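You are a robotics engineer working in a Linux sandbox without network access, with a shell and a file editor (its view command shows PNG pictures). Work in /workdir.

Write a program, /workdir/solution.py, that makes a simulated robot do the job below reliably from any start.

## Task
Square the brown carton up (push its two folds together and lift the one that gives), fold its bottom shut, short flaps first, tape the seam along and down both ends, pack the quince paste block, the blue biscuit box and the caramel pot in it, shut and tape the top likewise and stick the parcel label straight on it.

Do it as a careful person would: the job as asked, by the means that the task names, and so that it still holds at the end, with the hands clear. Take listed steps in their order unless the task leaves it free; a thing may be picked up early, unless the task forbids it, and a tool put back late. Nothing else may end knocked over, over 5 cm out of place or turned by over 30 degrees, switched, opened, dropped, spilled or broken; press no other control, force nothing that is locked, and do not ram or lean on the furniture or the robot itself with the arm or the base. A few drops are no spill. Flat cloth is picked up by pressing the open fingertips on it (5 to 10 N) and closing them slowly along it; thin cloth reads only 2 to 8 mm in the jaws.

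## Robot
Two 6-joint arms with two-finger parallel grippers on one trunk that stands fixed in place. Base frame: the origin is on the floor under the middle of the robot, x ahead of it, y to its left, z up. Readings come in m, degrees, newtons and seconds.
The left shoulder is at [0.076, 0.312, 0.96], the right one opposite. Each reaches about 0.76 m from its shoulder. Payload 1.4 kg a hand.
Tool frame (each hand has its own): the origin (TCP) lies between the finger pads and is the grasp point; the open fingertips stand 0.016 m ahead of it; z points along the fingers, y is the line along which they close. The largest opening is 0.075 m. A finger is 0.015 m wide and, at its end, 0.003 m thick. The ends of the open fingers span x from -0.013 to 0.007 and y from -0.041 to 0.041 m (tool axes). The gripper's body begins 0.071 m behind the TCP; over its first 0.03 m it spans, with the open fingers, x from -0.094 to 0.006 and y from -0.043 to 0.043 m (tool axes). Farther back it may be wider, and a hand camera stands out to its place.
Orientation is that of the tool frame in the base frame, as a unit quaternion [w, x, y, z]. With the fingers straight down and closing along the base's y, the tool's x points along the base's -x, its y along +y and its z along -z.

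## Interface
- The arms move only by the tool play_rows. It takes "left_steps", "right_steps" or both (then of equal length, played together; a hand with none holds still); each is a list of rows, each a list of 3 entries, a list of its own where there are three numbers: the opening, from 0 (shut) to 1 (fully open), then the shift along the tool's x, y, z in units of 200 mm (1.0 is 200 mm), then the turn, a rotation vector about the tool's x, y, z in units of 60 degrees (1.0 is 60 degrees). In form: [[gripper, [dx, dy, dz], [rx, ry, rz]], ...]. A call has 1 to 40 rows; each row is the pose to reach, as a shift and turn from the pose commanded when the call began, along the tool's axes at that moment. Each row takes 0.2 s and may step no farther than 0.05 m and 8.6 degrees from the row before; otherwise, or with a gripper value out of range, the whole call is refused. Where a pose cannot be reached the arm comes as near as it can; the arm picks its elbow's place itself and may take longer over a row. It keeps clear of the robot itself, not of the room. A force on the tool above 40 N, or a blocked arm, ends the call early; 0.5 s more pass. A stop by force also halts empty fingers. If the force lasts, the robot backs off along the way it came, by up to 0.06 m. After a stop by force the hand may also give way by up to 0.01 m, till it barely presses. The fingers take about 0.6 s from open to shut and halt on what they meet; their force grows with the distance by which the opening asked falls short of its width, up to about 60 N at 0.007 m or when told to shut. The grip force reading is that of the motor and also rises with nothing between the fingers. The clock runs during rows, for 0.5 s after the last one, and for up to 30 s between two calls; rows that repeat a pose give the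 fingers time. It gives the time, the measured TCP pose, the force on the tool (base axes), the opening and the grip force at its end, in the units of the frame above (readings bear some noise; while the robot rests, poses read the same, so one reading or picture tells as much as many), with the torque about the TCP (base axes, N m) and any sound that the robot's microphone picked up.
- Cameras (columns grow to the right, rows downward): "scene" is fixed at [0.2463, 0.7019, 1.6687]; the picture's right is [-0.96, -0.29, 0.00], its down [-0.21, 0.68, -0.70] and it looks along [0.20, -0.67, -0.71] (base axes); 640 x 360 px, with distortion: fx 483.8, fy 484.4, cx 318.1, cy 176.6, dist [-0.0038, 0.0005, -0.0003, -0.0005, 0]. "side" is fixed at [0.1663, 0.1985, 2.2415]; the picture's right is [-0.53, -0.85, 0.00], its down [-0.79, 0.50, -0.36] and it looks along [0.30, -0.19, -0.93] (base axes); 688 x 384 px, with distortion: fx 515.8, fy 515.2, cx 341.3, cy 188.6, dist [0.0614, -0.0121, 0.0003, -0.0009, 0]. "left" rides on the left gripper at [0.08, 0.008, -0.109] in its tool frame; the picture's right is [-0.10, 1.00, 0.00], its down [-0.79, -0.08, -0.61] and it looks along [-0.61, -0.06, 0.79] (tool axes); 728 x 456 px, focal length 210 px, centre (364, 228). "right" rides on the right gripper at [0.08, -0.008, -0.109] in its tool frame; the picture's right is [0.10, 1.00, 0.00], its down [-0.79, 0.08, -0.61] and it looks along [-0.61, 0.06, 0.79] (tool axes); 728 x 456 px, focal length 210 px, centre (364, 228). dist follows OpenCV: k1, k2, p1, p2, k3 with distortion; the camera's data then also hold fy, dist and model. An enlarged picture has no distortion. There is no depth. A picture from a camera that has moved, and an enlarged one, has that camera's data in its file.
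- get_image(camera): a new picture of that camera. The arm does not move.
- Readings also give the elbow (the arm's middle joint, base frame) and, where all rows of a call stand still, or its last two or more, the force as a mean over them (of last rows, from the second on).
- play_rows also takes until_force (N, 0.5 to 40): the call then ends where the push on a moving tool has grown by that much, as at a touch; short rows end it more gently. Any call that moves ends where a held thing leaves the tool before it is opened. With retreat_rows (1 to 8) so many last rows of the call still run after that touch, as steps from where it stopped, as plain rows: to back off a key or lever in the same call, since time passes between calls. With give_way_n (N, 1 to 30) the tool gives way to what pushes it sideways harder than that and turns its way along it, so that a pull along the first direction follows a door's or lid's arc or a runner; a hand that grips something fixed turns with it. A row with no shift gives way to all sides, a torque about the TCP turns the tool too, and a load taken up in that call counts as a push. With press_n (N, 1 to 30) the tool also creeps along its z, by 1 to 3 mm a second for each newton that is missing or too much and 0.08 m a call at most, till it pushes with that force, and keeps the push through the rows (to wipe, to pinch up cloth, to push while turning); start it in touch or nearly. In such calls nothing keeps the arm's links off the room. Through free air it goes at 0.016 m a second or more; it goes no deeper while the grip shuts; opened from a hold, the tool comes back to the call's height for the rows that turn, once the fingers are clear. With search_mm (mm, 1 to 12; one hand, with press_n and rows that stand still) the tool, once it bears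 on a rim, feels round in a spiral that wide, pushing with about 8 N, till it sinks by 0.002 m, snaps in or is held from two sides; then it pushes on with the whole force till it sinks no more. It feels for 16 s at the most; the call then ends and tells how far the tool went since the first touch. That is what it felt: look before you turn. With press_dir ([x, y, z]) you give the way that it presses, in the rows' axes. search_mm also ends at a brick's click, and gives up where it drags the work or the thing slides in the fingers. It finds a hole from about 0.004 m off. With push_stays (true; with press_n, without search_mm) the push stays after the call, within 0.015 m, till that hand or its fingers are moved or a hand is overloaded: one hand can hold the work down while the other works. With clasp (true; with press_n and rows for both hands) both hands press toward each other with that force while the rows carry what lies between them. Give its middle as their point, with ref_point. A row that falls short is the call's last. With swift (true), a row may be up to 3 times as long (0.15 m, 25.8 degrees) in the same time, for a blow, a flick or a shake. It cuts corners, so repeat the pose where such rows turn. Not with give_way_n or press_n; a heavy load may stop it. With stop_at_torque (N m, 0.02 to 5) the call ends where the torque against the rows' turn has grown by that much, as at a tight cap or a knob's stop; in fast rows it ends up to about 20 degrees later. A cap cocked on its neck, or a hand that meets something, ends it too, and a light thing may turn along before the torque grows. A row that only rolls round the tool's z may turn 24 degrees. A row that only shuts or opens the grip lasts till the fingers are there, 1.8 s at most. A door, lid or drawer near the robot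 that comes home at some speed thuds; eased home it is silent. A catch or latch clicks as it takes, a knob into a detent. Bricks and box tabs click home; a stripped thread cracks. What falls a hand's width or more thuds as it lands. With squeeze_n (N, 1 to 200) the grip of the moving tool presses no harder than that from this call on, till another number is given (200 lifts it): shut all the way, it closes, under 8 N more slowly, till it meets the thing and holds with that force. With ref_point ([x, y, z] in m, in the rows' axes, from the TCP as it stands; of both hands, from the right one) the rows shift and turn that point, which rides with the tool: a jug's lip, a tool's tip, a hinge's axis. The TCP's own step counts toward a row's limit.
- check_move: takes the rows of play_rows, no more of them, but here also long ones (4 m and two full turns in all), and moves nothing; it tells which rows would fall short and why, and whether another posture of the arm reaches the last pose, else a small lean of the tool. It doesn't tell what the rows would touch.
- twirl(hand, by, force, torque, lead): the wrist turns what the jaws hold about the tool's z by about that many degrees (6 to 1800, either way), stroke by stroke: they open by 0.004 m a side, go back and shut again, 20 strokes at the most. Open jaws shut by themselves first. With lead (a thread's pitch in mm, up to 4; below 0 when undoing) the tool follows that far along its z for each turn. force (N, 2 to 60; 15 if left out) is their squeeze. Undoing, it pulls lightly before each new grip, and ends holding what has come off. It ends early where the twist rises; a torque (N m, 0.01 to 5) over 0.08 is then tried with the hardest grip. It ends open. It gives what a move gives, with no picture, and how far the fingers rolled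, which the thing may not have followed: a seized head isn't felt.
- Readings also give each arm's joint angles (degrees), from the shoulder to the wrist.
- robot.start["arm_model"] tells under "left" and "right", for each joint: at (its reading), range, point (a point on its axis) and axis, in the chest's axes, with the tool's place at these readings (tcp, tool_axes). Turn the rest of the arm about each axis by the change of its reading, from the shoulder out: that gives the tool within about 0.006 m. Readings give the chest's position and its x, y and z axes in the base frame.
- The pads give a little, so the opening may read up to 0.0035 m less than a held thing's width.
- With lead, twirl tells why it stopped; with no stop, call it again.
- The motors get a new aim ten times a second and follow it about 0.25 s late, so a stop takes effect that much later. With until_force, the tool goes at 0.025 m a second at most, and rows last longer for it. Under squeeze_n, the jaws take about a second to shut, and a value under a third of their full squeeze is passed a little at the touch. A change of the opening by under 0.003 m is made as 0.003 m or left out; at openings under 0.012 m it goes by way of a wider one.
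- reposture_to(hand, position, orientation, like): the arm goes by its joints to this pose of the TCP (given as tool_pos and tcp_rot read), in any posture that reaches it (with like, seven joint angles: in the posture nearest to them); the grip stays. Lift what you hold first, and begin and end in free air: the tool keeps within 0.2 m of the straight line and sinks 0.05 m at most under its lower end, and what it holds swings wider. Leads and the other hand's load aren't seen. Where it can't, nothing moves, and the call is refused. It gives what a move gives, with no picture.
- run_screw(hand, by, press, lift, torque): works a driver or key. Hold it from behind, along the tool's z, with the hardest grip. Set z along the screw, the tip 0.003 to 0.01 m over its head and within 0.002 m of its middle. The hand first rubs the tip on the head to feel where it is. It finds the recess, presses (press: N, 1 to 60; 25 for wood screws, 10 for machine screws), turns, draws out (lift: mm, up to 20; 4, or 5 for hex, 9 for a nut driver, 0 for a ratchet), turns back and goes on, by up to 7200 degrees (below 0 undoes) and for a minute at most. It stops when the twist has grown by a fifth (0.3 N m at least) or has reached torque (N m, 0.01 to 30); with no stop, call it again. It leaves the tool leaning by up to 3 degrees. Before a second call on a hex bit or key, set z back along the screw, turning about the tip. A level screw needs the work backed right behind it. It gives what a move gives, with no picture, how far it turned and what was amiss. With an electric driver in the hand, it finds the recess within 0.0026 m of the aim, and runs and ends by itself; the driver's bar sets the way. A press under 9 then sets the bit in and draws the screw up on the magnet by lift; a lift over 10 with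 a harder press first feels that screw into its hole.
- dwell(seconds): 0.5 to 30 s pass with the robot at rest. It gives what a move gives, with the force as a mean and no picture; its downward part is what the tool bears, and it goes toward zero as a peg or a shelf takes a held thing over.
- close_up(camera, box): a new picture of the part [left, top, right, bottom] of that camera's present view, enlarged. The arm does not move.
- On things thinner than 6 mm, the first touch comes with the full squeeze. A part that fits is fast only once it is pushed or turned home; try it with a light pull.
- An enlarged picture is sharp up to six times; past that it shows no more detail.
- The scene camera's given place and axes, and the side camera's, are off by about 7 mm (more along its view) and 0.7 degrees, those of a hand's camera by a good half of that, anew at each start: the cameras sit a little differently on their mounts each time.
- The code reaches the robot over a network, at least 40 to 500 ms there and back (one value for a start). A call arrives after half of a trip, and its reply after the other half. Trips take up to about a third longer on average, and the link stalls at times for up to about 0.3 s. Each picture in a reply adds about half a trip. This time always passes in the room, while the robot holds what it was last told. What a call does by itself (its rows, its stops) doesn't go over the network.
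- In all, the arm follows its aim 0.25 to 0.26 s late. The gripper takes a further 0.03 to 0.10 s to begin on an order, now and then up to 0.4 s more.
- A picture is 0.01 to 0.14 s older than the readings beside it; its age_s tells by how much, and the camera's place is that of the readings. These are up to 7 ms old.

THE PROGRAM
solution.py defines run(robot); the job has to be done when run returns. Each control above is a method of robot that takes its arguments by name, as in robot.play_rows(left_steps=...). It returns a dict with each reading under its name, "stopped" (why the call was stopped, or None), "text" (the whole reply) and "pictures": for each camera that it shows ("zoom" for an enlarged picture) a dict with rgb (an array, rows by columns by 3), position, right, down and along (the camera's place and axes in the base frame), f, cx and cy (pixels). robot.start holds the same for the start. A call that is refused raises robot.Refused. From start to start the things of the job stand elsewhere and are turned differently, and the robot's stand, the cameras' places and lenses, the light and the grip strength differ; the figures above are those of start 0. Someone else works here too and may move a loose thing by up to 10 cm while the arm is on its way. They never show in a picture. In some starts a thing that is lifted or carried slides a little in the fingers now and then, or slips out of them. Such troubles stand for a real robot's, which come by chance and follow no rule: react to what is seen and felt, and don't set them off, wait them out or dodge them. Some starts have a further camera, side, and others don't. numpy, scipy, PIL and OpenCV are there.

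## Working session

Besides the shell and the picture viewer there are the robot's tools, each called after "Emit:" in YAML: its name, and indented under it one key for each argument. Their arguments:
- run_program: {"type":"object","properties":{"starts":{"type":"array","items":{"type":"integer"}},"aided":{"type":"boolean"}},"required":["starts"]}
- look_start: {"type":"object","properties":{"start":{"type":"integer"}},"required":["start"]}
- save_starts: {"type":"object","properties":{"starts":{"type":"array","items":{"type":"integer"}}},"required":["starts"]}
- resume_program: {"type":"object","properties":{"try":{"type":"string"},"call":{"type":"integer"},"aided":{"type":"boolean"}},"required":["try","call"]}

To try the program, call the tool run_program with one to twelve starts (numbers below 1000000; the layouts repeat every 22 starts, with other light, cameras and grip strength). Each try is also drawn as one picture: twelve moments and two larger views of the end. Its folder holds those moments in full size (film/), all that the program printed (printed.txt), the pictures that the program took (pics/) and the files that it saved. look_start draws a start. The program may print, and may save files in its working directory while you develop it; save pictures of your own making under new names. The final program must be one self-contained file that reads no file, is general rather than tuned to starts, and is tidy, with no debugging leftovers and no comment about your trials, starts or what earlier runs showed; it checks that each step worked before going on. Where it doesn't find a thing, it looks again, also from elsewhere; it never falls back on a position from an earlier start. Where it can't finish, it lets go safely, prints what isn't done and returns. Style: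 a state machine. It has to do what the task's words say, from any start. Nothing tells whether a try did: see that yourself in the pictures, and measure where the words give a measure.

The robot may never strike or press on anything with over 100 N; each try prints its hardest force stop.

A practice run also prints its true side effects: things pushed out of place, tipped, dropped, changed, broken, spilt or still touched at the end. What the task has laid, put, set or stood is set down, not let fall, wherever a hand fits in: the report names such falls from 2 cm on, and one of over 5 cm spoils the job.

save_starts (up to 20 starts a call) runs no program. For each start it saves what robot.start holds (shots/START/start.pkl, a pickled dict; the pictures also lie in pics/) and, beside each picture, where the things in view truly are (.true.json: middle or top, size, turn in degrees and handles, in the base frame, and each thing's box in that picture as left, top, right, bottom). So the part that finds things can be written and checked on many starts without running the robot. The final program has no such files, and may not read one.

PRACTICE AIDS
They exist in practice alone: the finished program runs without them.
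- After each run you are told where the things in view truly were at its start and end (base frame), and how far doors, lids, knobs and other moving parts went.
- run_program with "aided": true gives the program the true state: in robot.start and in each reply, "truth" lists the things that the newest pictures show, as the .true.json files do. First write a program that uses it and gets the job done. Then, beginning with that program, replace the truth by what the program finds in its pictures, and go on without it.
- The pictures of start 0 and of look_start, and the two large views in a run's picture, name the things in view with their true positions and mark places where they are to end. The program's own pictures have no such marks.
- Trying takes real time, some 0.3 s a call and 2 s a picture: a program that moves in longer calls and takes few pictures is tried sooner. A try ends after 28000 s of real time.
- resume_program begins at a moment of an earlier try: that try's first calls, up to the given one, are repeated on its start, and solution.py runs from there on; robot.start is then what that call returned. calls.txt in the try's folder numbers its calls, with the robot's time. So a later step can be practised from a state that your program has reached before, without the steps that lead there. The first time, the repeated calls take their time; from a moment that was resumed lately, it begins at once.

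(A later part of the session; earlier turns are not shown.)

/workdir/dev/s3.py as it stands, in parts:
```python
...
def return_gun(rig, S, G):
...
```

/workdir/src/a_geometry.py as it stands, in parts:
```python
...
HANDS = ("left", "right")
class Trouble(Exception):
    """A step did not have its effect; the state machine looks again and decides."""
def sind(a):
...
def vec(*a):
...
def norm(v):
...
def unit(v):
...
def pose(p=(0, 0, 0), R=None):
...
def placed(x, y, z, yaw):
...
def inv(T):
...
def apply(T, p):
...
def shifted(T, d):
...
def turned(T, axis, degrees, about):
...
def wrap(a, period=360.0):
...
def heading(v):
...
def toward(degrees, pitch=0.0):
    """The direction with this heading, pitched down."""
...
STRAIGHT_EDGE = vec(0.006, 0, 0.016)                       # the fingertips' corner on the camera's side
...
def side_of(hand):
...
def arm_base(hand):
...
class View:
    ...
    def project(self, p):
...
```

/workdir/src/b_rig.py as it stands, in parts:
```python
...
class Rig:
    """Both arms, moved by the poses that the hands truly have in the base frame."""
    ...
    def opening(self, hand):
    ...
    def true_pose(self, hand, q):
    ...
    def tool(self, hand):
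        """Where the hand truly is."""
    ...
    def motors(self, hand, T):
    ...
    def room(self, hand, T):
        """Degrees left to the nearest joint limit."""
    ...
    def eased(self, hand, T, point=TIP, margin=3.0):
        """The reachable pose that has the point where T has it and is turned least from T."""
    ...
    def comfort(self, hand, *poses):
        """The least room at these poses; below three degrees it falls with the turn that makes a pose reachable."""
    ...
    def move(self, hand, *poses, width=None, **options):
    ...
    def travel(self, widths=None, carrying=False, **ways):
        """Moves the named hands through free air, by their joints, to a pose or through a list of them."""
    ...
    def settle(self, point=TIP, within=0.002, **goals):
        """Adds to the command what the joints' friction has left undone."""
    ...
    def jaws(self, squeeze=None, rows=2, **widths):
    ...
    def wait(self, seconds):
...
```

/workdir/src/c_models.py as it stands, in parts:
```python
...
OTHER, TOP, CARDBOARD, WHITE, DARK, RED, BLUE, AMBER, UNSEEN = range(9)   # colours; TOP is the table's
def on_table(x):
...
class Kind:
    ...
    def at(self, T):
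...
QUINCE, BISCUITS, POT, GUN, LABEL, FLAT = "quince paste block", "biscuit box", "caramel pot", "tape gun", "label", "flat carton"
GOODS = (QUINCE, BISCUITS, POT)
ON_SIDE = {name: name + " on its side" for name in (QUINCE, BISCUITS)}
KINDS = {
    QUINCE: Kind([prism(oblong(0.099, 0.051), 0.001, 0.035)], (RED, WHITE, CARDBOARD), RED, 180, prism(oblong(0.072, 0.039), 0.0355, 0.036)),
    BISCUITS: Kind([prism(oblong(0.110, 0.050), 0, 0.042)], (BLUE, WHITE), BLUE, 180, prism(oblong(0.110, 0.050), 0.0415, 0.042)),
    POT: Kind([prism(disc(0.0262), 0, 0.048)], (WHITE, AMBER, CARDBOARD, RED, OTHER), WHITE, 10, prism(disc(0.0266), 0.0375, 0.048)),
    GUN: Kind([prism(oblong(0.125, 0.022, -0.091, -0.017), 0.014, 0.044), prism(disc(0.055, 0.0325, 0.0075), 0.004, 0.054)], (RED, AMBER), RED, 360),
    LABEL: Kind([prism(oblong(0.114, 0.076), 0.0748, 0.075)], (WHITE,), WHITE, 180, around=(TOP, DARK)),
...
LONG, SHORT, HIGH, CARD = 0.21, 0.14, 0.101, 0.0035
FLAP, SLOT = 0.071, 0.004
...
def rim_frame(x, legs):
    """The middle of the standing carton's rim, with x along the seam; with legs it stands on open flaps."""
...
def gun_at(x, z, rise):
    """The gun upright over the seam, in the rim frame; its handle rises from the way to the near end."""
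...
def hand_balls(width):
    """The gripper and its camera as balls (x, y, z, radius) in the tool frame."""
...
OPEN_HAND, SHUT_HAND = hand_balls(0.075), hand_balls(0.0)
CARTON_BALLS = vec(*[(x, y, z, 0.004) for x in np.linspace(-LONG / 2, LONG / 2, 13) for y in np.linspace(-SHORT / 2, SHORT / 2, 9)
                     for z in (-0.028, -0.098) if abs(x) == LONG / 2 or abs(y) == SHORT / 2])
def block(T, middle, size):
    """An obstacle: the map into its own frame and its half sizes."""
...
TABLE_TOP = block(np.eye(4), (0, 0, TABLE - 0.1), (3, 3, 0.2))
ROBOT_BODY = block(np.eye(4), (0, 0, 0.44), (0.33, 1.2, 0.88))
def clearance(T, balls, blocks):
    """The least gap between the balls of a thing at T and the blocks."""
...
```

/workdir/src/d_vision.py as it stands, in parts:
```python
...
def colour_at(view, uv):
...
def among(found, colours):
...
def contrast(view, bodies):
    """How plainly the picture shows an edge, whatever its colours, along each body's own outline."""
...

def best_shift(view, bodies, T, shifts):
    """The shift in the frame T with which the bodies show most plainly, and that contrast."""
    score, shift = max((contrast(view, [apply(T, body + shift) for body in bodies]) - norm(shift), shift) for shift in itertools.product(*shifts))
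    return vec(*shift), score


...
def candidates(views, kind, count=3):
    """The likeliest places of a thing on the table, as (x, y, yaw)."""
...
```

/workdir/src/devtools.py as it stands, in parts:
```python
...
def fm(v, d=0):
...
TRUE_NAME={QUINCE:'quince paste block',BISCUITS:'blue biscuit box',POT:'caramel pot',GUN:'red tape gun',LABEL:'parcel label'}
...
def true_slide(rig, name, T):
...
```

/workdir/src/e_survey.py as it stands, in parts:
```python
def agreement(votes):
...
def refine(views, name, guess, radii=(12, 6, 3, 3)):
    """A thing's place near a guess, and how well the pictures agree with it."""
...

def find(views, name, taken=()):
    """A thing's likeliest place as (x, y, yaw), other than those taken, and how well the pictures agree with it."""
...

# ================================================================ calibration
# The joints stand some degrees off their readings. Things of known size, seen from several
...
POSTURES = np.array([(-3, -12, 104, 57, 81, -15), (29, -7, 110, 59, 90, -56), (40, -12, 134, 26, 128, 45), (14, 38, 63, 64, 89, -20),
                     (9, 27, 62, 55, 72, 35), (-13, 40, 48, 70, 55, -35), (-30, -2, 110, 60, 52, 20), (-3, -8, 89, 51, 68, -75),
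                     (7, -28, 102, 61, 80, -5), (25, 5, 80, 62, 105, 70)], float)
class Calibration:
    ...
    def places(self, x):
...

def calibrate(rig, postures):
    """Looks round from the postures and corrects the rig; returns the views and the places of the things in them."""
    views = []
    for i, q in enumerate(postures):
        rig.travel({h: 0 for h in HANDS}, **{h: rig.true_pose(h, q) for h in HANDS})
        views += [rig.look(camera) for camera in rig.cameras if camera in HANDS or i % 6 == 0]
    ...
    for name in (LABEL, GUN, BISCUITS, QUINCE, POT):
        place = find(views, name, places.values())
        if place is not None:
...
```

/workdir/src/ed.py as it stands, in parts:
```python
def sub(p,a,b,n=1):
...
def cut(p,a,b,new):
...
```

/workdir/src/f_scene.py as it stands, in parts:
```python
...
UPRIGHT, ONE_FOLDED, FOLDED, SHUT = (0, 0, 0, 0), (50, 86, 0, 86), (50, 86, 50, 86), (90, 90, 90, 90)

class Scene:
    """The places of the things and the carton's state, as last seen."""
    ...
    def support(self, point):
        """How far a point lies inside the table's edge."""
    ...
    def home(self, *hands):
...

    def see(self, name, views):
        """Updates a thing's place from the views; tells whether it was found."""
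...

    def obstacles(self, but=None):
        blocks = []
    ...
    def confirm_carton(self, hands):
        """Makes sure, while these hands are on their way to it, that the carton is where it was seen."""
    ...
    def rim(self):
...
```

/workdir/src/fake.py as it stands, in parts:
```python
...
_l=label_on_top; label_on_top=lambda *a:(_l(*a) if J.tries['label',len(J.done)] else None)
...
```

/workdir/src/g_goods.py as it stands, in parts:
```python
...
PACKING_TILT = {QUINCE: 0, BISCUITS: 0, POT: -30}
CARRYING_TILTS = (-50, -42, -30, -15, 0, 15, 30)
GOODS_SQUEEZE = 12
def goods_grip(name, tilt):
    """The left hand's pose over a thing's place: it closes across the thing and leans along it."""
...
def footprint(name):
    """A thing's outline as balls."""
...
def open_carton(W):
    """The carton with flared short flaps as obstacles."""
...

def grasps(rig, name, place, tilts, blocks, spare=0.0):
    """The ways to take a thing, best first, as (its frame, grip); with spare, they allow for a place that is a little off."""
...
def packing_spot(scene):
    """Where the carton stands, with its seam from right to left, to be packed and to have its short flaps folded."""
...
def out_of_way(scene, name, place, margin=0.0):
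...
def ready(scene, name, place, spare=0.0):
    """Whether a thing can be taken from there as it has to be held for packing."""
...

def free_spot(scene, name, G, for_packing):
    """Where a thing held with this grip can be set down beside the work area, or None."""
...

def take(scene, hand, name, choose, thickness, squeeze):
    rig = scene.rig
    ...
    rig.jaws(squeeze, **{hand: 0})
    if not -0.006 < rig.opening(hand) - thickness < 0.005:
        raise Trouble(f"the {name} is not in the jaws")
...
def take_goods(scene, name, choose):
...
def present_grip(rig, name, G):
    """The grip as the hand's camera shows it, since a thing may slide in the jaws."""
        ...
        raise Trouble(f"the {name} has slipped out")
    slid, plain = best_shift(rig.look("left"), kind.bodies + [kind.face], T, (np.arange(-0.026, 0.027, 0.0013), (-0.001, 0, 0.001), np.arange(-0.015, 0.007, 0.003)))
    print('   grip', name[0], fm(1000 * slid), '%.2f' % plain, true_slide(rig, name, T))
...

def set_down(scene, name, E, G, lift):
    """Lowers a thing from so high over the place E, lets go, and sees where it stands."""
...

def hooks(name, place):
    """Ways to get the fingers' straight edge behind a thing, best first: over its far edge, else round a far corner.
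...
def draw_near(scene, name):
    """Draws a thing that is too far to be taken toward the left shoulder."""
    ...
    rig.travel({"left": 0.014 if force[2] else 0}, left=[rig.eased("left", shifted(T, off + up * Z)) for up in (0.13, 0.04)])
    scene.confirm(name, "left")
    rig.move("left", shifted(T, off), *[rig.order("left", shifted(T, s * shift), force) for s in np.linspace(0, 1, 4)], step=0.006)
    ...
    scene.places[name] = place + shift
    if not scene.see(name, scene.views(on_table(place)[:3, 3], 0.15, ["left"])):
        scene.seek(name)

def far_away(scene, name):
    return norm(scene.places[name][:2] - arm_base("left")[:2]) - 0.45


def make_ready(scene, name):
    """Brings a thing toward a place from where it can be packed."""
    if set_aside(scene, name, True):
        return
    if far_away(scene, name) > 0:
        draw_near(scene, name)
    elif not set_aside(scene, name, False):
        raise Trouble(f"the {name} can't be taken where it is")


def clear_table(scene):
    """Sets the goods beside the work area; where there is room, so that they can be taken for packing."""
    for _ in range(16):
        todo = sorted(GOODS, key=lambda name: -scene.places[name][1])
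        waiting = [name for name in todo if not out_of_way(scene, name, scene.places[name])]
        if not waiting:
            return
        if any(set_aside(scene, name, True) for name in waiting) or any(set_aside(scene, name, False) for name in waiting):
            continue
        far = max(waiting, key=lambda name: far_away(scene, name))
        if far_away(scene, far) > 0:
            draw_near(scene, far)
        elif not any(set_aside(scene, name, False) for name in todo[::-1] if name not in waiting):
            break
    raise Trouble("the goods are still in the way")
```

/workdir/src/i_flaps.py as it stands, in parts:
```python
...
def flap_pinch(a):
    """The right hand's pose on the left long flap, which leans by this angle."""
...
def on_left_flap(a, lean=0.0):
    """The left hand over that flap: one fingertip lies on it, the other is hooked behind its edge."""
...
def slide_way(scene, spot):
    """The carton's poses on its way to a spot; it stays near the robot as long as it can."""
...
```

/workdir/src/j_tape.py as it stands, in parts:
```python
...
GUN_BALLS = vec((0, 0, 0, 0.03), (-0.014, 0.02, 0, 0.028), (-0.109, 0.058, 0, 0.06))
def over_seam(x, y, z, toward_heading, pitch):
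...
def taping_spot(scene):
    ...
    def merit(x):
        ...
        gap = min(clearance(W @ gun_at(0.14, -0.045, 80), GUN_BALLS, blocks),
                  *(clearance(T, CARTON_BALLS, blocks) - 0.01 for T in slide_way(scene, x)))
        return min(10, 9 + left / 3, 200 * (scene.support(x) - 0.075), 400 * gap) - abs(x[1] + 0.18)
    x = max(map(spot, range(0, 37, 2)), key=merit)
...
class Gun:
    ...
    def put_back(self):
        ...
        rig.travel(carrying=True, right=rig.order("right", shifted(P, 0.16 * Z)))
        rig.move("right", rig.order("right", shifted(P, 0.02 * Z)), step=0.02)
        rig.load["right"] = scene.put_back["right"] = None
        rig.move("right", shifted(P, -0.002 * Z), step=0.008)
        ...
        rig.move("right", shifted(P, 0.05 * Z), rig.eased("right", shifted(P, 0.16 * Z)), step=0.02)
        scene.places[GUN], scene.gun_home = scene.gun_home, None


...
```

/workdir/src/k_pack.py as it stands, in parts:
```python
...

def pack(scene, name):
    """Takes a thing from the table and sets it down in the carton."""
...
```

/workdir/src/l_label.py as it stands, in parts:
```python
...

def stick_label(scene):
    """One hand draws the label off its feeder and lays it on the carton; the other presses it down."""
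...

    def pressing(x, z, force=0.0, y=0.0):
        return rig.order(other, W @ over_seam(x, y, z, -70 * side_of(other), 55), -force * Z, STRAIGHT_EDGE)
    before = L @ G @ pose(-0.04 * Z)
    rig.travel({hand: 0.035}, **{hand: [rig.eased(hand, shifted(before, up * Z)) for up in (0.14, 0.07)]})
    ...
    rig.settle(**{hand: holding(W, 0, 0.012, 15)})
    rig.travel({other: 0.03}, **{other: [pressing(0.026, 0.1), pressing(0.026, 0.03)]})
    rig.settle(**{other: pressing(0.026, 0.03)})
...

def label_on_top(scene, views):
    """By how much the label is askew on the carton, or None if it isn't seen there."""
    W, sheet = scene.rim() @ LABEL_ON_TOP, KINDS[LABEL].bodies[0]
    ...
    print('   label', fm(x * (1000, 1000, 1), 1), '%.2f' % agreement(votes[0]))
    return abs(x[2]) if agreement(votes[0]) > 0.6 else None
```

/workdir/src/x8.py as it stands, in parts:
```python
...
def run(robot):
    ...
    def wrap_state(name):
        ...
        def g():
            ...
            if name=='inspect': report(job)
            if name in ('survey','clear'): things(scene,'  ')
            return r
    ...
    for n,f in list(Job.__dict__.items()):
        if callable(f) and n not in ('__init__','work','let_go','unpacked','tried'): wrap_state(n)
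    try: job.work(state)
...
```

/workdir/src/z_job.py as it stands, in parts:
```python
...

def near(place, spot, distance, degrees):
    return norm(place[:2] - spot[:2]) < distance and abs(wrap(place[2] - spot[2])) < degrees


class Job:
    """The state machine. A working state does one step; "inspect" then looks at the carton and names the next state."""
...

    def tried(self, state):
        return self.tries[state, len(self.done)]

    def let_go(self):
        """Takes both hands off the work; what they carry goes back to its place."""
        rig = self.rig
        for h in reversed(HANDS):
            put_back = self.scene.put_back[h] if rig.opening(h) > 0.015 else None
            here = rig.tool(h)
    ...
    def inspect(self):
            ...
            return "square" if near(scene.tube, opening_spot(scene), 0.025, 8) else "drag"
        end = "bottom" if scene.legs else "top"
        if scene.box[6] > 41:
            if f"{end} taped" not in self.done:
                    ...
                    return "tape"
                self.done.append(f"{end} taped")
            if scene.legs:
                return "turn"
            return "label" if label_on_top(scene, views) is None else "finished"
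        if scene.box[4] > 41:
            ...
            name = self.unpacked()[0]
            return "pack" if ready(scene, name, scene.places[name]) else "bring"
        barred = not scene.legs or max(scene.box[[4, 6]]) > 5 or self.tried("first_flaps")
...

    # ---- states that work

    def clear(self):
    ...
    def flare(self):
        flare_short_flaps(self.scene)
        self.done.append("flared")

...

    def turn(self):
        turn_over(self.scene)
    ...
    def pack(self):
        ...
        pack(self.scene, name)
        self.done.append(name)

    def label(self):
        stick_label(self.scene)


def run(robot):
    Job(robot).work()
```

```bash
cd /workdir/src; python3 --version; cat > /tmp/e.py <<'E'
from ed import *
cut('e_survey.py','def find(views','# ================================================================ calibration','''def find(views, name, taken, known=None):
    """A thing's place as (x, y, yaw), or None, and how well the pictures agree; a known place is tried first."""
    if known is not None:
        place, share = refine(views, name, known)
        if share > 0.55:
            return place, share
    tries = [refine(views, name, guess) for guess in candidates(views, KINDS[name], 4)]
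    tries = [(place, share) for place, share in tries if share > 0.6 and all(norm(place[:2] - other[:2]) > 0.035 for other in taken)]
    return max(tries, key=lambda found: found[1], default=(None, 0))


''')
sub('e_survey.py','place = find(views, name, places.values())','place, _ = find(views, name, places.values())')
sub('e_survey.py','\n\n\n\ndef calibrate','\n\n\ndef calibrate')
cut('f_scene.py','    def see(self','    def obstacles','''    def see(self, name, views, *other_looks):
        """Updates a thing's place from the views; returns the one of its looks that fits best, or None."""
        others = {other: place for other, place in self.places.items() if other not in (name, *other_looks)}
        found = {look: find(views, look, others.values(), self.places.get(look)) for look in (name, *other_looks)}
        look = max(found, key=lambda look: found[look][1])
        if found[look][0] is None:
            return None
        self.places = {**others, look: found[look][0]}
        return look

    def confirm(self, name, hand, within=0.012):
        """Makes sure, while the hand is on its way to it, that a thing is where it was seen."""
        known = self.places[name]
        if not self.see(name, self.views(on_table(known)[:3, 3] + 0.05 * Z, 0.18, [hand])):
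            self.seek(name)
        elif norm((self.places[name] - known)[:2]) < within:
            print('   confirm', name, fm((self.places[name] - known) * (1000, 1000, 1)))
            self.places[name] = known
            return
        raise Trouble(f"the {name} has moved")

    def seek(self, name, *other_looks):
        """Looks for a thing with all cameras, from one posture after another."""
        self.home()
        views = []
        for q in [None, *POSTURES[[6, 0, 3, 5, 4]]]:
            if q is not None:
                self.rig.travel(**{h: self.rig.true_pose(h, q) for h in HANDS})
            views += [self.rig.look(camera) for camera in self.rig.cameras]
            if self.see(name, views, *other_looks):
                return self.home()
        self.home()
        raise Trouble(f"the {name} is not to be seen")

''')
sub('z_job.py','''def near(place, spot, distance, degrees):
    return norm(place[:2] - spot[:2]) < distance and abs(wrap(place[2] - spot[2])) < degrees


''','')
sub('f_scene.py','''class Scene:''','''def near(place, spot, distance, degrees):
    return norm(place[:2] - spot[:2]) < distance and abs(wrap(place[2] - spot[2])) < degrees


class Scene:''')

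# --- goods
sub('g_goods.py','''def grasps(rig''','''def surroundings(scene, name):
    """All that a thing and the hand on it have to keep clear of."""
    flat = [block(on_table(scene.tube), (0, 0, 0), (HIGH + 2 * FLAP, LONG + SHORT, 0.02))] if scene.box is None else None
    return scene.obstacles(name) + (flat or open_carton(scene.rim()))


def grasps(rig''')
cut('g_goods.py','def free_spot','def take(scene','''def far_away(scene, name):
    return norm(scene.places[name][:2] - arm_base("left")[:2]) - 0.45


def lanes(scene, but):
    """The ways along which goods that are out of reach have to be drawn near, as obstacles."""
    blocks = []
    for name in set(GOODS) & set(scene.places) - {but}:
        place, length = scene.places[name], far_away(scene, name)
        if length > 0 and not grasps(scene.rig, name, place, CARRYING_TILTS, []):
            way = heading(vec(*place[:2], 0) - arm_base("left"))
            blocks.append(block(on_table((*place[:2], way)), (-length / 2, 0, 0), (length + 0.06, 0.1, 0.1)))
    return blocks


def free_spots(scene, name, G):
    """Where a thing held with this grip can be set down beside the work area, best first."""
    blocks, here = surroundings(scene, name), scene.places[name]
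    taken = blocks + lanes(scene, name)
    roomy = scene.support((0.5, 0.33)) > 0.03
    outward = -1 if name == POT and roomy else 1
    spots = [vec(x, y, yaw) for x in np.arange(0.28, 0.73, 0.01) for y in np.arange(0.2, 0.46, 0.015) if scene.support((x, y)) > 0.028
             for yaw in range(-90, 270, 30)]
    for spot in sorted(spots, key=lambda s: 2 * abs(s[1] - 0.33) - outward * s[0] + 0.1 * norm(s[:2] - here[:2]) + 0.08 * abs(sind(s[2]))):
        S = on_table(spot)
        if (out_of_way(scene, name, spot, 0.008) and clearance(S, footprint(name), taken) > (0.028 if roomy else 0.016)
                and scene.rig.room("left", S @ G) > 4 and clearance(S @ G, OPEN_HAND, blocks) > 0.008):
            yield spot


def hover(scene, hand, name, choose, width):
    """Brings the open hand over a thing, following it if it has moved; returns the thing's frame and the grip."""
    rig, seen_from_afar = scene.rig, False
    for _ in range(4):
        way = choose(scene.places[name])
        if way is None:
            raise Trouble(f"the {name} can't be taken where it is")
        S, G = way
        rig.travel({hand: width}, **{hand: [rig.eased(hand, shifted(S @ G, up * Z)) for up in (0.16, 0.11)]})
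        for low in (False, True):
            before = scene.places[name]
            if low:
                above = rig.eased(hand, shifted(S @ G, 0.045 * Z))
                rig.move(hand, above)
                rig.settle(**{hand: above})
            found = scene.see(name, [rig.look(hand)]) or seen_from_afar
            moved = scene.places[name] - before
            if not found or norm(moved[:2]) > 0.015 or name != POT and abs(wrap(moved[2], 180)) > 10:
                rig.move(hand, rig.eased(hand, shifted(S @ G, 0.15 * Z)))
                if not found:
                    scene.seek(name)
                    seen_from_afar = near(scene.places[name], before, 0.012, 10)
                break
            S = on_table((*scene.places[name][:2], heading(S[:3, 0]) + (0 if name == POT else wrap(moved[2], 180))))
        else:
            return S, G
    raise Trouble(f"the {name} doesn't stay in its place")


''')
sub('g_goods.py','if not -0.006 < rig.opening(hand) - thickness < 0.005:','if not 0.76 * thickness < rig.opening(hand) < thickness + 0.005:')
sub('g_goods.py','kind.bodies + [kind.face], T,','[part[0][0] for part in kind.at(np.eye(4))], T,')
cut('g_goods.py','def set_down','def hooks','''def lower(scene, name, E, G, lift):
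    """Lowers a thing from so high over the place E till it stands; returns the hand's pose."""
    rig = scene.rig
    P = E @ present_grip(rig, name, G)
    rig.move("left", *[rig.eased("left", shifted(P, up * Z)) for up in (lift, 0.015)], step=0.015, carrying=True)
    rig.settle(left=shifted(P, 0.015 * Z))
    rig.move("left", shifted(rig.cmd["left"], -0.018 * Z), step=0.01)
    scene.put_back["left"] = None
    scene.places[name] = vec(*E[:2, 3], heading(E[:3, 0]))
    return P


def set_down(scene, name, E, G, lift):
    rig, P = scene.rig, lower(scene, name, E, G, lift)
    rig.jaws(left=0.075)
    rig.move("left", *[rig.eased("left", shifted(P, up * Z)) for up in (0.04, 0.12)])
    if not scene.see(name, [rig.look("left")]):
        scene.seek(name)


def carrying_way(scene, name, S, E, G):
    """A thing's frames from S to E and how high to lift it: low, round the other things, or else over them."""
    rig, blocks, shift = scene.rig, surroundings(scene, name), (E - S)[:3, 3]
    roll = rig.motors("left", E @ G)[5] - rig.motors("left", S @ G)[5]
    turn = roll + wrap(heading(E[:3, 0]) - heading(S[:3, 0]) - roll)
    ways = [[shifted(S, s * shift + bow * sind(180 * s) * toward(heading(shift) + 90)) @ placed(0, 0, 0, s * turn) for s in np.linspace(0, 1, 13)]
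            for bow in sorted(np.linspace(-0.18, 0.18, 13), key=abs)]
    for way in ways:
        if all(scene.support(T[:2, 3]) > 0.02 and clearance(T, footprint(name), blocks) > 0.014
               and clearance(shifted(T @ G, 0.015 * Z), OPEN_HAND, blocks) > 0.005 and rig.room("left", T @ G) > 0 for T in way[1:]):
            return way, 0.02
    return ways[0], 0.07


def carry(scene, name, suits):
    """Takes a thing and carries it over the best free spot that suits(spot, its frame, grip).

    Returns the spot's frame, the grip and the height, or None if there is no such way."""
    rig, plan = scene.rig, {}

    def choose(place):
        for S, G in grasps(rig, name, place, CARRYING_TILTS, surroundings(scene, name))[:6]:
            plan["spot"] = next((spot for spot in free_spots(scene, name, G) if suits(spot, S, G)), None)
            if plan["spot"] is not None:
                return S, G
        return None
    if choose(scene.places[name]) is None:
        return None
    S, G = take_goods(scene, name, choose)
    way, lift = carrying_way(scene, name, S, on_table(plan["spot"]), G)
    print('   carry', name[0], fm(plan["spot"] * (1000, 1000, 1)), lift)
    rig.move("left", *[rig.eased("left", shifted(T @ G, lift * Z)) for T in way], carrying=True)
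    return way[-1], G, lift


def set_aside(scene, name, for_packing):
    """Sets a thing beside the work area; tells whether it had a way to do so."""
    held = carry(scene, name, lambda spot, S, G: not for_packing or ready(scene, name, spot, 1))
    if held:
        set_down(scene, name, *held)
    return bool(held)


def white_side(scene, look):
    """The way that the white face of a box on its side looks."""
    T, (_, thick, high) = on_table(scene.places[look]), KINDS[look].size
    view = max(scene.views(T[:3, 3], 0.1, ["left"]), key=lambda view: abs(unit((view.T - T)[:3, 3]) @ T[:3, 1]))
    side = np.sign((view.T - T)[:3, 3] @ T[:3, 1])
    patch = apply(T, [[(x, side * thick / 2, 0.8 * high) for x in np.linspace(-0.03, 0.03, 15)]])
    return side * T[:3, 1] * (1 if among(colour_at(view, view.project(patch)), (WHITE, CARDBOARD)).mean() > 0.4 else -1)


def lay_flat(scene, name):
    """Tips a box that has fallen on its side back over its lower edge, where there is room for that."""
    rig, look = scene.rig, ON_SIDE[name]
    blocks, white, (_, thick, high) = surroundings(scene, look), white_side(scene, look), KINDS[look].size
    plan = {}

    def suits(spot, S, G):
        E, sense = on_table(spot), -np.sign(white @ S[:3, 1])
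        plan["tips"] = [E @ turned(inv(E), X, -sense * a, sense * thick / 2 * Y) for a in (14, 28, 42, 56)]
        flat, last = E @ pose(sense * (thick + high) / 2 * Y), plan["tips"][-1] @ E @ G
        return (scene.support(flat[:2, 3]) > 0.04 and clearance(flat, footprint(name), blocks) > 0.02
                and rig.room("left", last) > 3 and clearance(last, hand_balls(thick + 0.012), blocks + [TABLE_TOP]) > 0.004)
    held = carry(scene, look, suits)
    if not held:
        raise Trouble(f"the {name} can't be laid flat")
    P = lower(scene, look, *held)
    rig.move("left", *[tip @ P for tip in plan["tips"]], turn=5)
    rig.jaws(left=thick + 0.012)
    back = rig.cmd["left"] @ pose(-0.05 * Z)
    rig.move("left", rig.eased("left", back), rig.eased("left", shifted(back, 0.12 * Z)), step=0.012)
    scene.seek(name, look)


''')
sub('g_goods.py','scene.confirm(name, "left")','scene.confirm(name, "left", 0.025)')
cut('g_goods.py','''    if not scene.see(name, scene.views(on_table(place)''',None,'''    for other in set(GOODS) & set(scene.places):
        if norm(scene.places[other][:2] - scene.places[name][:2]) < 0.13:
            scene.seek(other)


def bring_near(scene, name):
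    """Draws a thing nearer, or first sets aside what is in its way."""
    for other in set(GOODS) & set(scene.places) - {name}:
        in_lane = clearance(on_table(scene.places[other]), footprint(other), lanes(scene, other)) < 0.005
        if in_lane and (set_aside(scene, other, True) or set_aside(scene, other, False)):
            return
    draw_near(scene, name)


def make_ready(scene, name):
    """Brings a thing toward a place from where it can be packed, or else moves its nearest neighbour."""
    if set_aside(scene, name, True):
        return
    if far_away(scene, name) > 0:
        return bring_near(scene, name)
    nearest = sorted(set(GOODS) & set(scene.places), key=lambda other: norm(scene.places[other][:2] - scene.places[name][:2]))
    if not any(set_aside(scene, other, False) for other in nearest):
        raise Trouble(f"the {name} can't be taken where it is")


def clear_table(scene):
    """Sets the goods beside the work area; where there is room, so that they can be taken for packing."""
    for _ in range(16):
        todo = sorted(GOODS, key=lambda name: -scene.places[name][1])
        waiting = [name for name in todo if not out_of_way(scene, name, scene.places[name])]
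        if not waiting:
            for name in todo:
                if not ready(scene, name, scene.places[name]):
                    set_aside(scene, name, True)
            return
        if any(set_aside(scene, name, True) for name in waiting) or any(set_aside(scene, name, False) for name in waiting):
            continue
        far = max(waiting, key=lambda name: far_away(scene, name))
        if far_away(scene, far) > 0:
            bring_near(scene, far)
        elif not any(set_aside(scene, name, False) for name in todo[::-1] if name not in waiting):
            break
    raise Trouble("the goods are still in the way")
''')

# --- pack
cut('k_pack.py','def pack(scene',None,'''def take_again(scene, name, G):
    """Takes hold of a thing that has fallen into the carton, if the hand has room there; returns its frame or None."""
    rig, W, view = scene.rig, scene.rim(), scene.rig.look("left")
    walls = [block(W, middle, size) for s in (-1, 1) for middle, size in (((0, s * (SHORT / 2 + 0.01), -0.015), (LONG, 0.02, HIGH + FLAP)),
                                                                          ((s * (LONG / 2 + 0.01), 0, -HIGH / 2), (0.02, SHORT, HIGH)))]
    play = (vec(LONG, SHORT) - KINDS[name].size[:2]) / 2 + 0.004
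    frames = [W @ placed(0, 0, 2 * CARD - HIGH + level, yaw) for level in {0, PACKING[name][1]} for yaw in ([0] if name == POT else range(-48, 49, 4))]
    shifts = (np.arange(-play[0], play[0], 0.003), np.arange(-play[1], play[1], 0.0025), (0,))
    shift, plain, S = max(((*best_shift(view, [KINDS[name].face], F, shifts, 0), F) for F in frames), key=lambda found: found[1])
    S = S @ pose(shift)
    way = [shifted(S @ G, up * Z) for up in (0.1, 0.05, 0.03, 0)]
    print('   inside', fm(1000 * (inv(W) @ S)[:3, 3]), '%.0f %.2f' % (heading((inv(W) @ S)[:3, 0]), plain), true_slide(rig, name, S))
    if plain < 0.62 or rig.room("left", S @ G) < 1 or min(clearance(T, OPEN_HAND, walls) for T in way) < -0.004:
        return None
    rig.move("left", *[rig.eased("left", T) for T in way[:3]], step=0.015)
    rig.settle(left=way[2])
    rig.move("left", shifted(rig.cmd["left"], -0.03 * Z), step=0.01)
    rig.jaws(GOODS_SQUEEZE, left=0)
    return S


def pack(scene, name):
    """Sets a thing down at its place in the carton; it comes from the table, or from where it has fallen in."""
    rig, (along, level), G = scene.rig, PACKING[name], goods_grip(name, PACKING_TILT[name])
    E = scene.rim() @ pose((along, 0, 2 * CARD - HIGH + level))

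    def above(height):
        """The hand's pose with the thing so high over its place; higher up it keeps nearer to the middle."""
        return rig.eased("left", E @ pose((-along * np.interp(height + level, (0.02, 0.12), (0, 0.45)), 0, height)) @ G)
    over = above(0.19 - level)
    if name in scene.places:
        S, _ = take_goods(scene, name, lambda place: next(iter(grasps(rig, name, place, [PACKING_TILT[name]], surroundings(scene, name))), None))
        rig.travel(carrying=True, left=[*[rig.eased("left", shifted(S @ G, up * Z)) for up in (0.04, 0.12, 0.2)], over])
        scene.confirm_carton(["left"])
        G = present_grip(rig, name, G)
        rig.move("left", above(0.17 - level), above(0.125 - level), above(0.075 - level), above(0.018), step=0.015, carrying=True)
    else:
        rig.travel({"left": 0.075}, left=[rig.eased("left", shifted(over, 0.06 * Z)), over])
        S = take_again(scene, name, G)
        if S is None:
            return print(f"The {name} stays as it has fallen into the carton.")
        rig.move("left", rig.eased("left", shifted(S @ G, (E[2, 3] - S[2, 3] + 0.04) * Z)), above(0.04), above(0.018), step=0.015, carrying=True)
    rig.settle(left=above(0.018))
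    rig.move("left", shifted(rig.cmd["left"], -0.021 * Z), step=0.008)
    print('   down', fm(1000 * (inv(E) @ rig.tool("left") @ inv(G))[:3, 3]))
    if rig.opening("left") < KINDS[name].size[1] / 2:
        raise Trouble(f"the {name} has slipped out")
    if (inv(E) @ rig.tool("left") @ inv(G))[2, 3] > 0.016:
        raise Trouble(f"the {name} doesn't go down into the carton")
    scene.put_back["left"] = None
    scene.places.pop(name, None)
    rig.jaws(left=0.072)
    rig.move("left", above(0.05), above(0.125 - level), over, step=0.02)
''')
sub('d_vision.py','''def best_shift(view, bodies, T, shifts):
    """The shift in the frame T with which the bodies show most plainly, and that contrast."""
    score, shift = max((contrast(view, [apply(T, body + shift) for body in bodies]) - norm(shift), shift)''','''def best_shift(view, bodies, T, shifts, doubt=1.0):
    """The shift in the frame T with which the bodies show most plainly, and that contrast, less a doubt that grows with the shift."""
    score, shift = max((contrast(view, [apply(T, body + shift) for body in bodies]) - doubt * norm(shift), shift)''')

# --- gun
sub('j_tape.py','''shifted(P, 0.02 * Z)), step=0.02)
        rig.load''','''shifted(P, 0.02 * Z)), step=0.02, carrying=True)
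        rig.load''')
sub('j_tape.py','''        scene.places[GUN], scene.gun_home = scene.gun_home, None
''','''        scene.places[GUN] = scene.gun_home
        if not scene.see(GUN, [rig.look("right")]):
            scene.seek(GUN)
        if near(scene.places[GUN], scene.gun_home, 0.025, 15):
            scene.gun_home = None
''')
sub('j_tape.py','''                  *(clearance(T, CARTON_BALLS, blocks) - 0.01 for T in slide_way(scene, x)))
''','''                  clearance(rig.order("right", W @ flap_pinch(42), -8 * Z), SHUT_HAND, [ROBOT_BODY]) - 0.012,
                  *(clearance(T, CARTON_BALLS, blocks) for T in slide_way(scene, x)))
''')

# --- label
sub('l_label.py','''def stick_label(scene):''','''def on_label(scene, hand, x, y, z, force=0.0):
    """The command that has the fingertips over a point of the label on the carton, from the hand's own side."""
    return scene.rig.order(hand, scene.rim() @ LABEL_ON_TOP @ over_seam(x, y, z, -70 * side_of(hand), 55), -force * Z, STRAIGHT_EDGE)


def stick_label(scene):''')
sub('l_label.py','''    def pressing(x, z, force=0.0, y=0.0):
        return rig.order(other, W @ over_seam(x, y, z, -70 * side_of(other), 55), -force * Z, STRAIGHT_EDGE)
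''','''    def pressing(z, force=0.0, aside=0.0):
        return on_label(scene, other, 0.026, aside * side_of(other), z, force)
''')
cut('l_label.py','    rig.travel({other: 0.03}','def label_on_top','''    rig.travel({other: 0.03}, **{other: [pressing(0.1), pressing(0.03)]})
    rig.settle(**{other: pressing(0.03)})
    rig.move(other, pressing(0), pressing(0, 8), step=0.008)
    rig.jaws(**{hand: 0.012})
    rig.move(hand, holding(W, -0.02, 0.012, 15), holding(W, -0.05, 0.018, 15), holding(W, -0.06, 0.1, 15), step=0.008)
    rig.move(other, pressing(0.012), pressing(0.05), pressing(0.13, aside=0.14), step=0.015)
    scene.home(hand)


def smooth_label(scene):
    """Presses the label on all over."""
    rig = scene.rig
    rig.travel({"left": 0.03}, left=[on_label(scene, "left", 0, 0, z) for z in (0.12, 0.04)])
    scene.confirm_carton(["left"])
    rig.move("left", *[on_label(scene, "left", x, y, z, force) for x, y in ((-0.028, 0), (-0.028, 0.022), (0.026, 0.022), (0.026, -0.022), (-0.028, -0.022))
                       for z, force in ((0.014, 0), (0, 8), (0.014, 0))], on_label(scene, "left", 0, 0, 0.08), step=0.01)


''')

# --- job
cut('z_job.py','class Job:','    def tried','''MILESTONES = ("squared", "bottom taped", *PACKING, "top taped", "labelled")
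WITH_GOODS = ("clear", "bring", "pack", "recover")


class Job:
    """The state machine. A working state does one step; "inspect" then looks at the carton and names the next state."""

    def __init__(self, robot):
        self.rig = Rig(robot)
        self.scene = Scene(self.rig)
        self.done = []
        self.tries = collections.Counter()

    def work(self, state="survey"):
        while state != "finished" and self.tried(state) < (50 if state == "inspect" else 6):
            self.tries[state, len(self.done)] += 1
            try:
                state = getattr(self, state)() or "inspect"
            except (Trouble, self.rig.robot.Refused) as trouble:
                print(f"{state}: {trouble}")
                self.let_go()
                state = "survey" if state == "survey" else "recover" if state in WITH_GOODS else "inspect"
        missing = [f"{step} packed" if step in GOODS else step for step in MILESTONES if step not in self.done]
        print("The job is done." if state == "finished" else f"Given up at '{state}'. Not done: {', '.join(missing)}.")

''')
sub('z_job.py','''        rig = self.rig
        for h in reversed''','''        rig = self.rig
        rig.wait(1)
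        for h in reversed''')
sub('z_job.py','''        end = "bottom" if scene.legs else "top"
''','''        self.reach("squared")
        end = "bottom" if scene.legs else "top"
''')
sub('z_job.py','''    def let_go(self):''','''    def reach(self, milestone):
        if milestone not in self.done:
            self.done.append(milestone)

    def let_go(self):''')
sub('z_job.py','self.done.append(f"{end} taped")','''self.reach(f"{end} taped")
            if scene.gun_home is not None:
                return "return_gun"''')
sub('z_job.py','''return "label" if label_on_top(scene, views) is None else "finished"''','''if not label_on_top(scene, views):
                return "label"
            return "finished" if "labelled" in self.done else "smooth"''')
sub('l_label.py','''"""By how much the label is askew on the carton, or None if it isn't seen there."""''','''"""Whether the pictures show the label on the carton."""''')
sub('l_label.py','return abs(x[2]) if agreement(votes[0]) > 0.6 else None','return agreement(votes[0]) > 0.6')
sub('z_job.py','return "pack" if ready(scene, name, scene.places[name]) else "bring"','return "bring" if name in scene.places and not ready(scene, name, scene.places[name]) else "pack"')
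sub('z_job.py','''    # ---- states that work
''','''    def recover(self):
        """Finds the goods again. One that is gone from the table after the hand was over the open carton has fallen in."""
        scene = self.scene
        over_carton = not scene.legs and norm(self.rig.tool("left")[:2, 3] - scene.box[:2]) < 0.2
        for name in self.unpacked():
            try:
                scene.seek(name, ON_SIDE.get(name, name))
            except Trouble:
                if not over_carton or name != self.unpacked()[0]:
                    raise
                scene.places.pop(name, None)
        for name, look in ON_SIDE.items():
            if look in scene.places:
                lay_flat(scene, name)
                return "recover"
        return "inspect"

    # ---- states that work
''')
sub('z_job.py','self.done.append("flared")','self.reach("flared")')
sub('z_job.py','self.done.append(name)','self.reach(name)')
sub('z_job.py','''    def turn(self):''','''    def return_gun(self):
        gun = Gun(self.scene)
        gun.fetch()
        gun.put_back()

    def turn(self):''')
sub('z_job.py','''        stick_label(self.scene)
''','''        stick_label(self.scene)

    def smooth(self):
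        smooth_label(self.scene)
        self.reach("labelled")
''')
sub('x8.py',"'unpacked','tried')","'unpacked','tried','reach')")
sub('x8.py',"if name in ('survey','clear'): things","if name in ('survey','clear','recover'): things")
E
PYTHONPATH=. python3 /tmp/e.py; sed -n 100,118p devtools.py | cut -c1-330; sed -n 153,156p devtools.py | cut -c1-250; cat fake.py | cut -c1-220
```

```text
Python 3.13.15
                s = min(rig.room(hand, T), 15) - abs(sw) * 0.1 - max(0, floor - low) * 2000
                if best is None or s > best[0]: best = (s, T)
    return best

PAL=np.uint8([(120,0,120),(60,90,130),(200,160,100),(255,255,255),(40,40,40),(255,0,0),(0,0,255),(255,200,0),(0,255,0)])
TRUE_NAME={QUINCE:'quince paste block',BISCUITS:'blue biscuit box',POT:'caramel pot',GUN:'red tape gun',LABEL:'parcel label'}
def true_place(th,name):
    if name==FLAT:
        T=true_carton(th)[0]@inv(FLAT_TO_TUBE); return vec(T[0,3],T[1,3],heading(T[:3,0]))
    t=th.get(TRUE_NAME[name])
    return vec(np.nan,np.nan,np.nan) if t is None else vec(*t['centre'][:2],t['yaw']+(90 if name==LABEL else 0))
def wrap3(d,kind): return vec(d[0],d[1],wrap(d[2],kind.period))

def save_views(views, name, extra=None):
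    pickle.dump(([dict(v.__dict__) for v in views], extra), open(name + '.pkl', 'wb'))
def things(scene, tag=''):
    th = scene.rig.robot.th
    print(tag, ' '.join('%s%s%s' % (n[0].upper(), fm(p * (1000, 1000, 1)), 'e' + fm(wrap3(p - true_place(th, n), KINDS[n]) * (1000, 1000, n != POT))) for n, p in scene.places.items() if n in GOODS))

def true_slide(rig, name, T):
    t = truth(rig).get(TRUE_NAME[name])
    return 'T?' if t is None else 'T' + fm(1000 * (apply(inv(T), t['centre']) - KINDS[name].size[2] / 2 * Z)) + 'tilt%.0f' % t['tilt']
_view = Rig.view
"""Runs the final program without physics or checks, to catch Python errors and unreachable poses."""
import ast,glob,sys,pickle,zlib,time
src=''.join(open(p).read() for p in sorted(glob.glob('/workdir/src/?_*.py')))
class NoRaise(ast.NodeTransformer):
    def visit_Raise(s,n): return ast.copy_location(ast.Pass(),n)
exec(compile(ast.fix_missing_locations(NoRaise().visit(ast.parse(src))),'final','exec'))
exec(open('/workdir/src/devtools.py').read().split('_views = Scene.views')[0])
box_err=tube_err=true_slide=lambda *a:None
import json
N=int(sys.argv[1]) if len(sys.argv)>1 else 13
S0=pickle.load(open(f'/workdir/shots/{N}/start.pkl','rb'))
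th={}
for f in glob.glob(f'/workdir/shots/{N%22}/pics/*.true.json')+glob.glob(f'/workdir/shots/{N%22+22}/pics/*.true.json'):
    for t in json.load(open(f))['things']: th.setdefault(t['name'],t)
class Fake:
    class Refused(Exception): pass
    def __init__(s):
        s.start=dict(S0,text=''); s.T={h:forward(h,np.delete(S0[h+'_joint angles'],2)) for h in HANDS}; s.w={h:.075 for h in HANDS}; s.n=0; s.t=0
    def reply(s,**k):
        s.n+=1; r=dict(text='heard: rip',stopped=None,t=s.t,**k)
        for h in HANDS: r.update({h+'_joint angles':np.insert(inverse(h,s.T[h]),2,0),h+'_tool_pos':s.T[h][:3,3],h+'_opening':s.w[h],h+'_wrist_force':np.zeros(3)})
        return r
    def play_rows(s,**k):
        for h in HANDS:
            if h+'_steps' in k:
                w,d,r=k[h+'_steps'][-1]; s.T[h]=s.T[h]@pose(vec(*d)*.2,spin(vec(*r)*60)); s.w[h]=w*.075; n=len(k[h+'_steps'])
        s.t+=.2*n+.5; return s.reply()
    def reposture_to(s,hand,like,**k): s.T[hand]=forward(hand,np.delete(like,2)); return s.reply()
    def dwell(s,seconds): s.t+=seconds; return s.reply()
    def get_image(s,camera): return s.reply(pictures={camera:S0['pictures'][camera]})
    def close_up(s,camera,box): return s.reply(pictures={'zoom':S0['pictures'][camera]})
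_fit=fit
def fit(views,model,start,*a,**k):
    _fit(views,model,start,a[0],(4,)); return np.array(start,float),np.array([[100.,0]])
def survey(s,postures):
    s.overview=s.rig.look('scene'); s.places={n:true_place(th,n) for n in GOODS+(LABEL,)}; s.places[GUN]=vec(.52,-.5,0)
    f=true_place(th,FLAT); s.tube=vec(f[0],f[1],wrap(f[2],180),2); s.edges=np.float32([[[.3,-.8]],[[.9,-.8]],[[.9,.45]],[[.3,.45]]])
Scene.survey=survey
_t=taped; taped=lambda *a:_t(*a) or True
_l=label_on_top; label_on_top=lambda *a:(_l(*a) if J.tries['label',len(J.done)] else None)
import io,contextlib
out=io.StringIO(); R=Fake(); J=Job(R); t0=time.time()
with contextlib.redirect_stdout(out): J.work(); J.let_go()
print([k[0] for k in J.tries if k[0]!='inspect'],R.n,'calls, t %.0f, cpu %.0f'%(R.t,time.time()-t0),out.getvalue()[-60:])
```

```bash
cd /workdir/src; cat > /tmp/e.py <<'E'
from ed import *
sub('g_goods.py','set(GOODS) & set(scene.places) - {but}','scene.goods(but)')
sub('g_goods.py','set(GOODS) & set(scene.places) - {name}','scene.goods(name)')
sub('g_goods.py','set(GOODS) & set(scene.places)','scene.goods()',0)
sub('g_goods.py','lanes(scene, other)) < 0.005','lanes(scene, other)) < 0.012')
sub('f_scene.py','''    def obstacles(self''','''    def goods(self, but=None):
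        """The goods that lie flat on the table."""
        return [name for name in GOODS if name in self.places and name != but]

    def obstacles(self''')
sub('devtools.py',"LABEL:'parcel label'}","LABEL:'parcel label'}; TRUE_NAME.update({l:TRUE_NAME[n] for n,l in ON_SIDE.items()})")
sub('fake.py',"(_l(*a) if J","(_l(*a) or True if 'labelled' in J.done or J")
E
PYTHONPATH=. python3 /tmp/e.py; python3 fake.py 13; cat >> off.py <<'E'
def layouts():
    out={}
    for d in sorted(glob.glob('/workdir/runs/*_start*')):
        r,s=os.path.basename(d).split('_start')
        if int(r)<77 or not os.path.exists(d+'/marks.pkl'): continue
        m=[k for k in pickle.load(open(d+'/marks.pkl','rb')) if k.startswith('clear3')]
        if m: out[int(s)%22]=(r+':'+s,m[0])
    return dict(sorted(out.items()))
E
cat > /tmp/a.py <<'E'
exec(open('/workdir/src/off.py').read())
import io,contextlib
for k,(r,m) in layouts().items():
    scene,rig=state(r,m); s='%2d'%k
    for legs in (True,False):
        scene.legs=legs; scene.box=vec(*packing_spot(scene),90,*ONE_FOLDED)
        if not legs:
            for n in GOODS: scene.places.pop(n,None)
        else:
            for n in GOODS: scene.places[n]=vec(.5,.33,0)
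        o=io.StringIO()
        with contextlib.redirect_stdout(o): x=taping_spot(scene)
        W=rim_frame(x,legs); blocks=scene.obstacles(GUN)
        s+=' | az%2.0f m%s body%3.0f way%3.0f gun%3.0f sup%3.0f left%3.0f'%(x[2]+(28 if legs else 26),o.getvalue().split()[-1],1000*clearance(rig.order("right", W @ flap_pinch(42), -8 * Z), SHUT_HAND, [ROBOT_BODY]),1000*min(clearance(T, CARTON_BALLS, blocks) for T in slide_way(scene, x)),1000*clearance(W @ gun_at(0.14, -0.045, 80), GUN_BALLS, blocks),1000*scene.support(x),rig.comfort("left", W @ on_left_flap(90), W @ over_seam(-0.055, 0, 0, -12, 50)))
    print(s)
E
python3 /tmp/a.py
```

```text
['survey', 'clear', 'drag', 'square', 'stand', 'first_flaps', 'second_flap', 'tape', 'turn', 'place', 'flare', 'pack', 'pack', 'pack', 'spread', 'first_flaps', 'second_flap', 'tape', 'label', 'smooth'] 440 calls, t 726, cpu 12 m (0,0,0) 0.89
   label (0.0,0.0,0.0) 0.89
The job is done.

 0 | az10 m4.2 body 59 way109 gun251 sup 96 left -9 | az16 m10.0 body 61 way107 gun154 sup140 left 15
 1 | az18 m10.0 body 48 way 85 gun292 sup187 left 31 | az16 m10.0 body 61 way 85 gun264 sup244 left 26
 2 | az18 m10.0 body 47 way 43 gun 53 sup127 left 33 | az10 m5.8 body 77 way 15 gun 54 sup194 left -7
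 3 | az 8 m3.8 body 62 way136 gun262 sup 94 left-11 | az16 m10.0 body 61 way131 gun143 sup136 left 28
 4 | az 8 m5.2 body 62 way 80 gun129 sup102 left-11 | az14 m10.0 body 66 way 31 gun 26 sup148 left 16
 5 | az18 m10.0 body 48 way 61 gun108 sup134 left 26 | az16 m10.0 body 61 way 40 gun 76 sup191 left 16
 6 | az18 m10.0 body 48 way107 gun267 sup136 left 30 | az16 m10.0 body 61 way107 gun237 sup193 left 21
 7 | az18 m10.0 body 48 way112 gun250 sup127 left 32 | az16 m10.0 body 61 way111 gun218 sup184 left 26
 8 | az 4 m-3.8 body 67 way 97 gun248 sup 56 left-30 | az12 m5.4 body 72 way 86 gun134 sup102 left -1
 9 | az 2 m-3.6 body 71 way 68 gun294 sup 58 left-37 | az10 m5.9 body 77 way 61 gun182 sup106 left -9
10 | az18 m10.0 body 47 way 46 gun172 sup171 left 33 | az16 m10.0 body 61 way 46 gun155 sup228 left 27
11 | az18 m10.0 body 48 way 89 gun187 sup131 left 32 | az16 m10.0 body 61 way 88 gun158 sup188 left 26
13 | az16 m10.0 body 50 way 87 gun255 sup127 left 21 | az16 m10.0 body 61 way 86 gun219 sup180 left 19
14 | az18 m10.0 body 48 way 55 gun139 sup135 left 36 | az16 m10.0 body 61 way 53 gun117 sup192 left 32
15 | az10 m5.6 body 58 way 89 gun143 sup103 left -3 | az16 m10.0 body 61 way 39 gun 43 sup147 left 27
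16 | az 8 m5.1 body 62 way106 gun239 sup102 left-11 | az16 m10.0 body 61 way 98 gun130 sup144 left 27
17 | az18 m10.0 body 48 way 71 gun193 sup132 left 34 | az16 m10.0 body 61 way 71 gun172 sup189 left 29
18 | az18 m10.0 body 47 way 39 gun 65 sup135 left 32 | az12 m8.0 body 72 way 20 gun 58 sup199 left -0
19 | az18 m10.0 body 48 way 33 gun228 sup183 left 36 | az16 m10.0 body 61 way 33 gun216 sup240 left 32
```

```bash
cd /workdir/src; STOP=drag,square python3 mk.py x8.py 90:10 clear95
```

```text
try 090_start10 call 95
```

Emit:
resume_program:
  try: "090_start10"
  call: 95
  aided: true

```text
start 10: the program ran to its end; ended at 343 s after 280 calls; force stops 0; side effects: quince paste block was let fall 4 cm into its place; picture: runs/093_start10/film.png
truly, at the start (base frame, m): brown carton middle [0.455, -0.154, 0.742], turned -81.0 degrees; quince paste block middle [0.459, 0.045, 0.758], turned -88.0 degrees; brown carton inside top [0.411, -0.161, 0.813], turned -81.0 degrees; blue biscuit box middle [0.495, 0.232, 0.761], turned -64.0 degrees; caramel pot middle [0.326, 0.126, 0.764], turned -66.0 degrees; parcel label middle [0.642, 0.044, 0.815], turned -95.0 degrees; brown carton left bottom flap middle [0.368, -0.133, 0.748], turned to 0.0 degrees (shut 90.0, open 0.0); brown carton front bottom flap middle [0.37, -0.168, 0.742], turned to 0.0 degrees (shut 90.0, open 0.0); brown carton left wall middle [0.45, -0.119, 0.748], turned to 2.0 degrees (shut 90.0, open 0.0); brown carton back bottom flap middle [0.393, -0.306, 0.751], turned to 0.0 degrees (shut 90.0, open 0.0); brown carton right bottom flap middle [0.403, -0.34, 0.744], turned to -0.0 degrees (shut 90.0, open 0.0); brown carton back wall middle [0.478, -0.292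, 0.751], turned to 178.0 degrees (shut 90.0, open 0.0); brown carton left top flap middle [0.531, -0.106, 0.748], turned to 0.0 degrees (shut 90.0, open 0.0); brown carton front top flap middle [0.541, -0.14, 0.742], turned to 0.0 degrees (shut 90.0, open 0.0); brown carton right wall middle [0.484, -0.327, 0.744], turned to 2.0 degrees (shut 90.0, open 0.0); brown carton back top flap middle [0.563, -0.278, 0.751], turned to 0.0 degrees (shut 90.0, open 0.0)
truly, at the end (base frame, m): brown carton middle [0.455, -0.154, 0.742], turned -81.0 degrees; quince paste block middle [0.55, 0.282, 0.766], turned -53.0 degrees; brown carton inside top [0.411, -0.161, 0.813], turned -81.0 degrees; blue biscuit box middle [0.495, 0.232, 0.761], turned -64.0 degrees; caramel pot middle [0.285, 0.334, 0.764], turned 69.0 degrees; parcel label middle [0.642, 0.044, 0.815], turned -95.0 degrees; brown carton back bottom flap middle [0.393, -0.306, 0.751], turned to 0.0 degrees (shut 90.0, open 0.0); brown carton right bottom flap middle [0.403, -0.34, 0.744], turned to -0.0 degrees (shut 90.0, open 0.0)
truly, parts that move: brown carton left bottom flap turns from 90 (shut) to 0 (open) degrees: 0 at the start, 0 to 0 on the way, 0 at the end; brown carton front bottom flap turns from 90 (shut) to 0 (open) degrees: 0 at the start, 0 to 0 on the way, 0 at the end; brown carton left wall turns from 90 (shut) to 0 (open) degrees: 2 at the start, 2 to 2 on the way, 2 at the end; brown carton back bottom flap turns from 90 (shut) to 0 (open) degrees: 0 at the start, 0 to 0 on the way, 0 at the end; brown carton right bottom flap turns from 90 (shut) to 0 (open) degrees: -0 at the start, -0 to -0 on the way, -0 at the end; brown carton back wall turns from 90 (shut) to 0 (open) degrees: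 178 at the start, 178 to 178 on the way, 178 at the end; brown carton left top flap turns from 90 (shut) to 0 (open) degrees: 0 at the start, 0 to 0 on the way, 0 at the end; brown carton front top flap turns from 90 (shut) to 0 (open) degrees: 0 at the start, 0 to 0 on the way, 0 at the end
clear !129[the quince paste block is not to be seen] recover !172[the quince paste block can't be laid flat] recover !210[the quince paste block can't be laid flat] recover !248[the quince paste block can't be laid flat] recover !286[the quince paste block can't be laid flat] recover !329[the quince paste block can't be laid flat] recover !367[the quince paste block can't be laid flat]
[]
```

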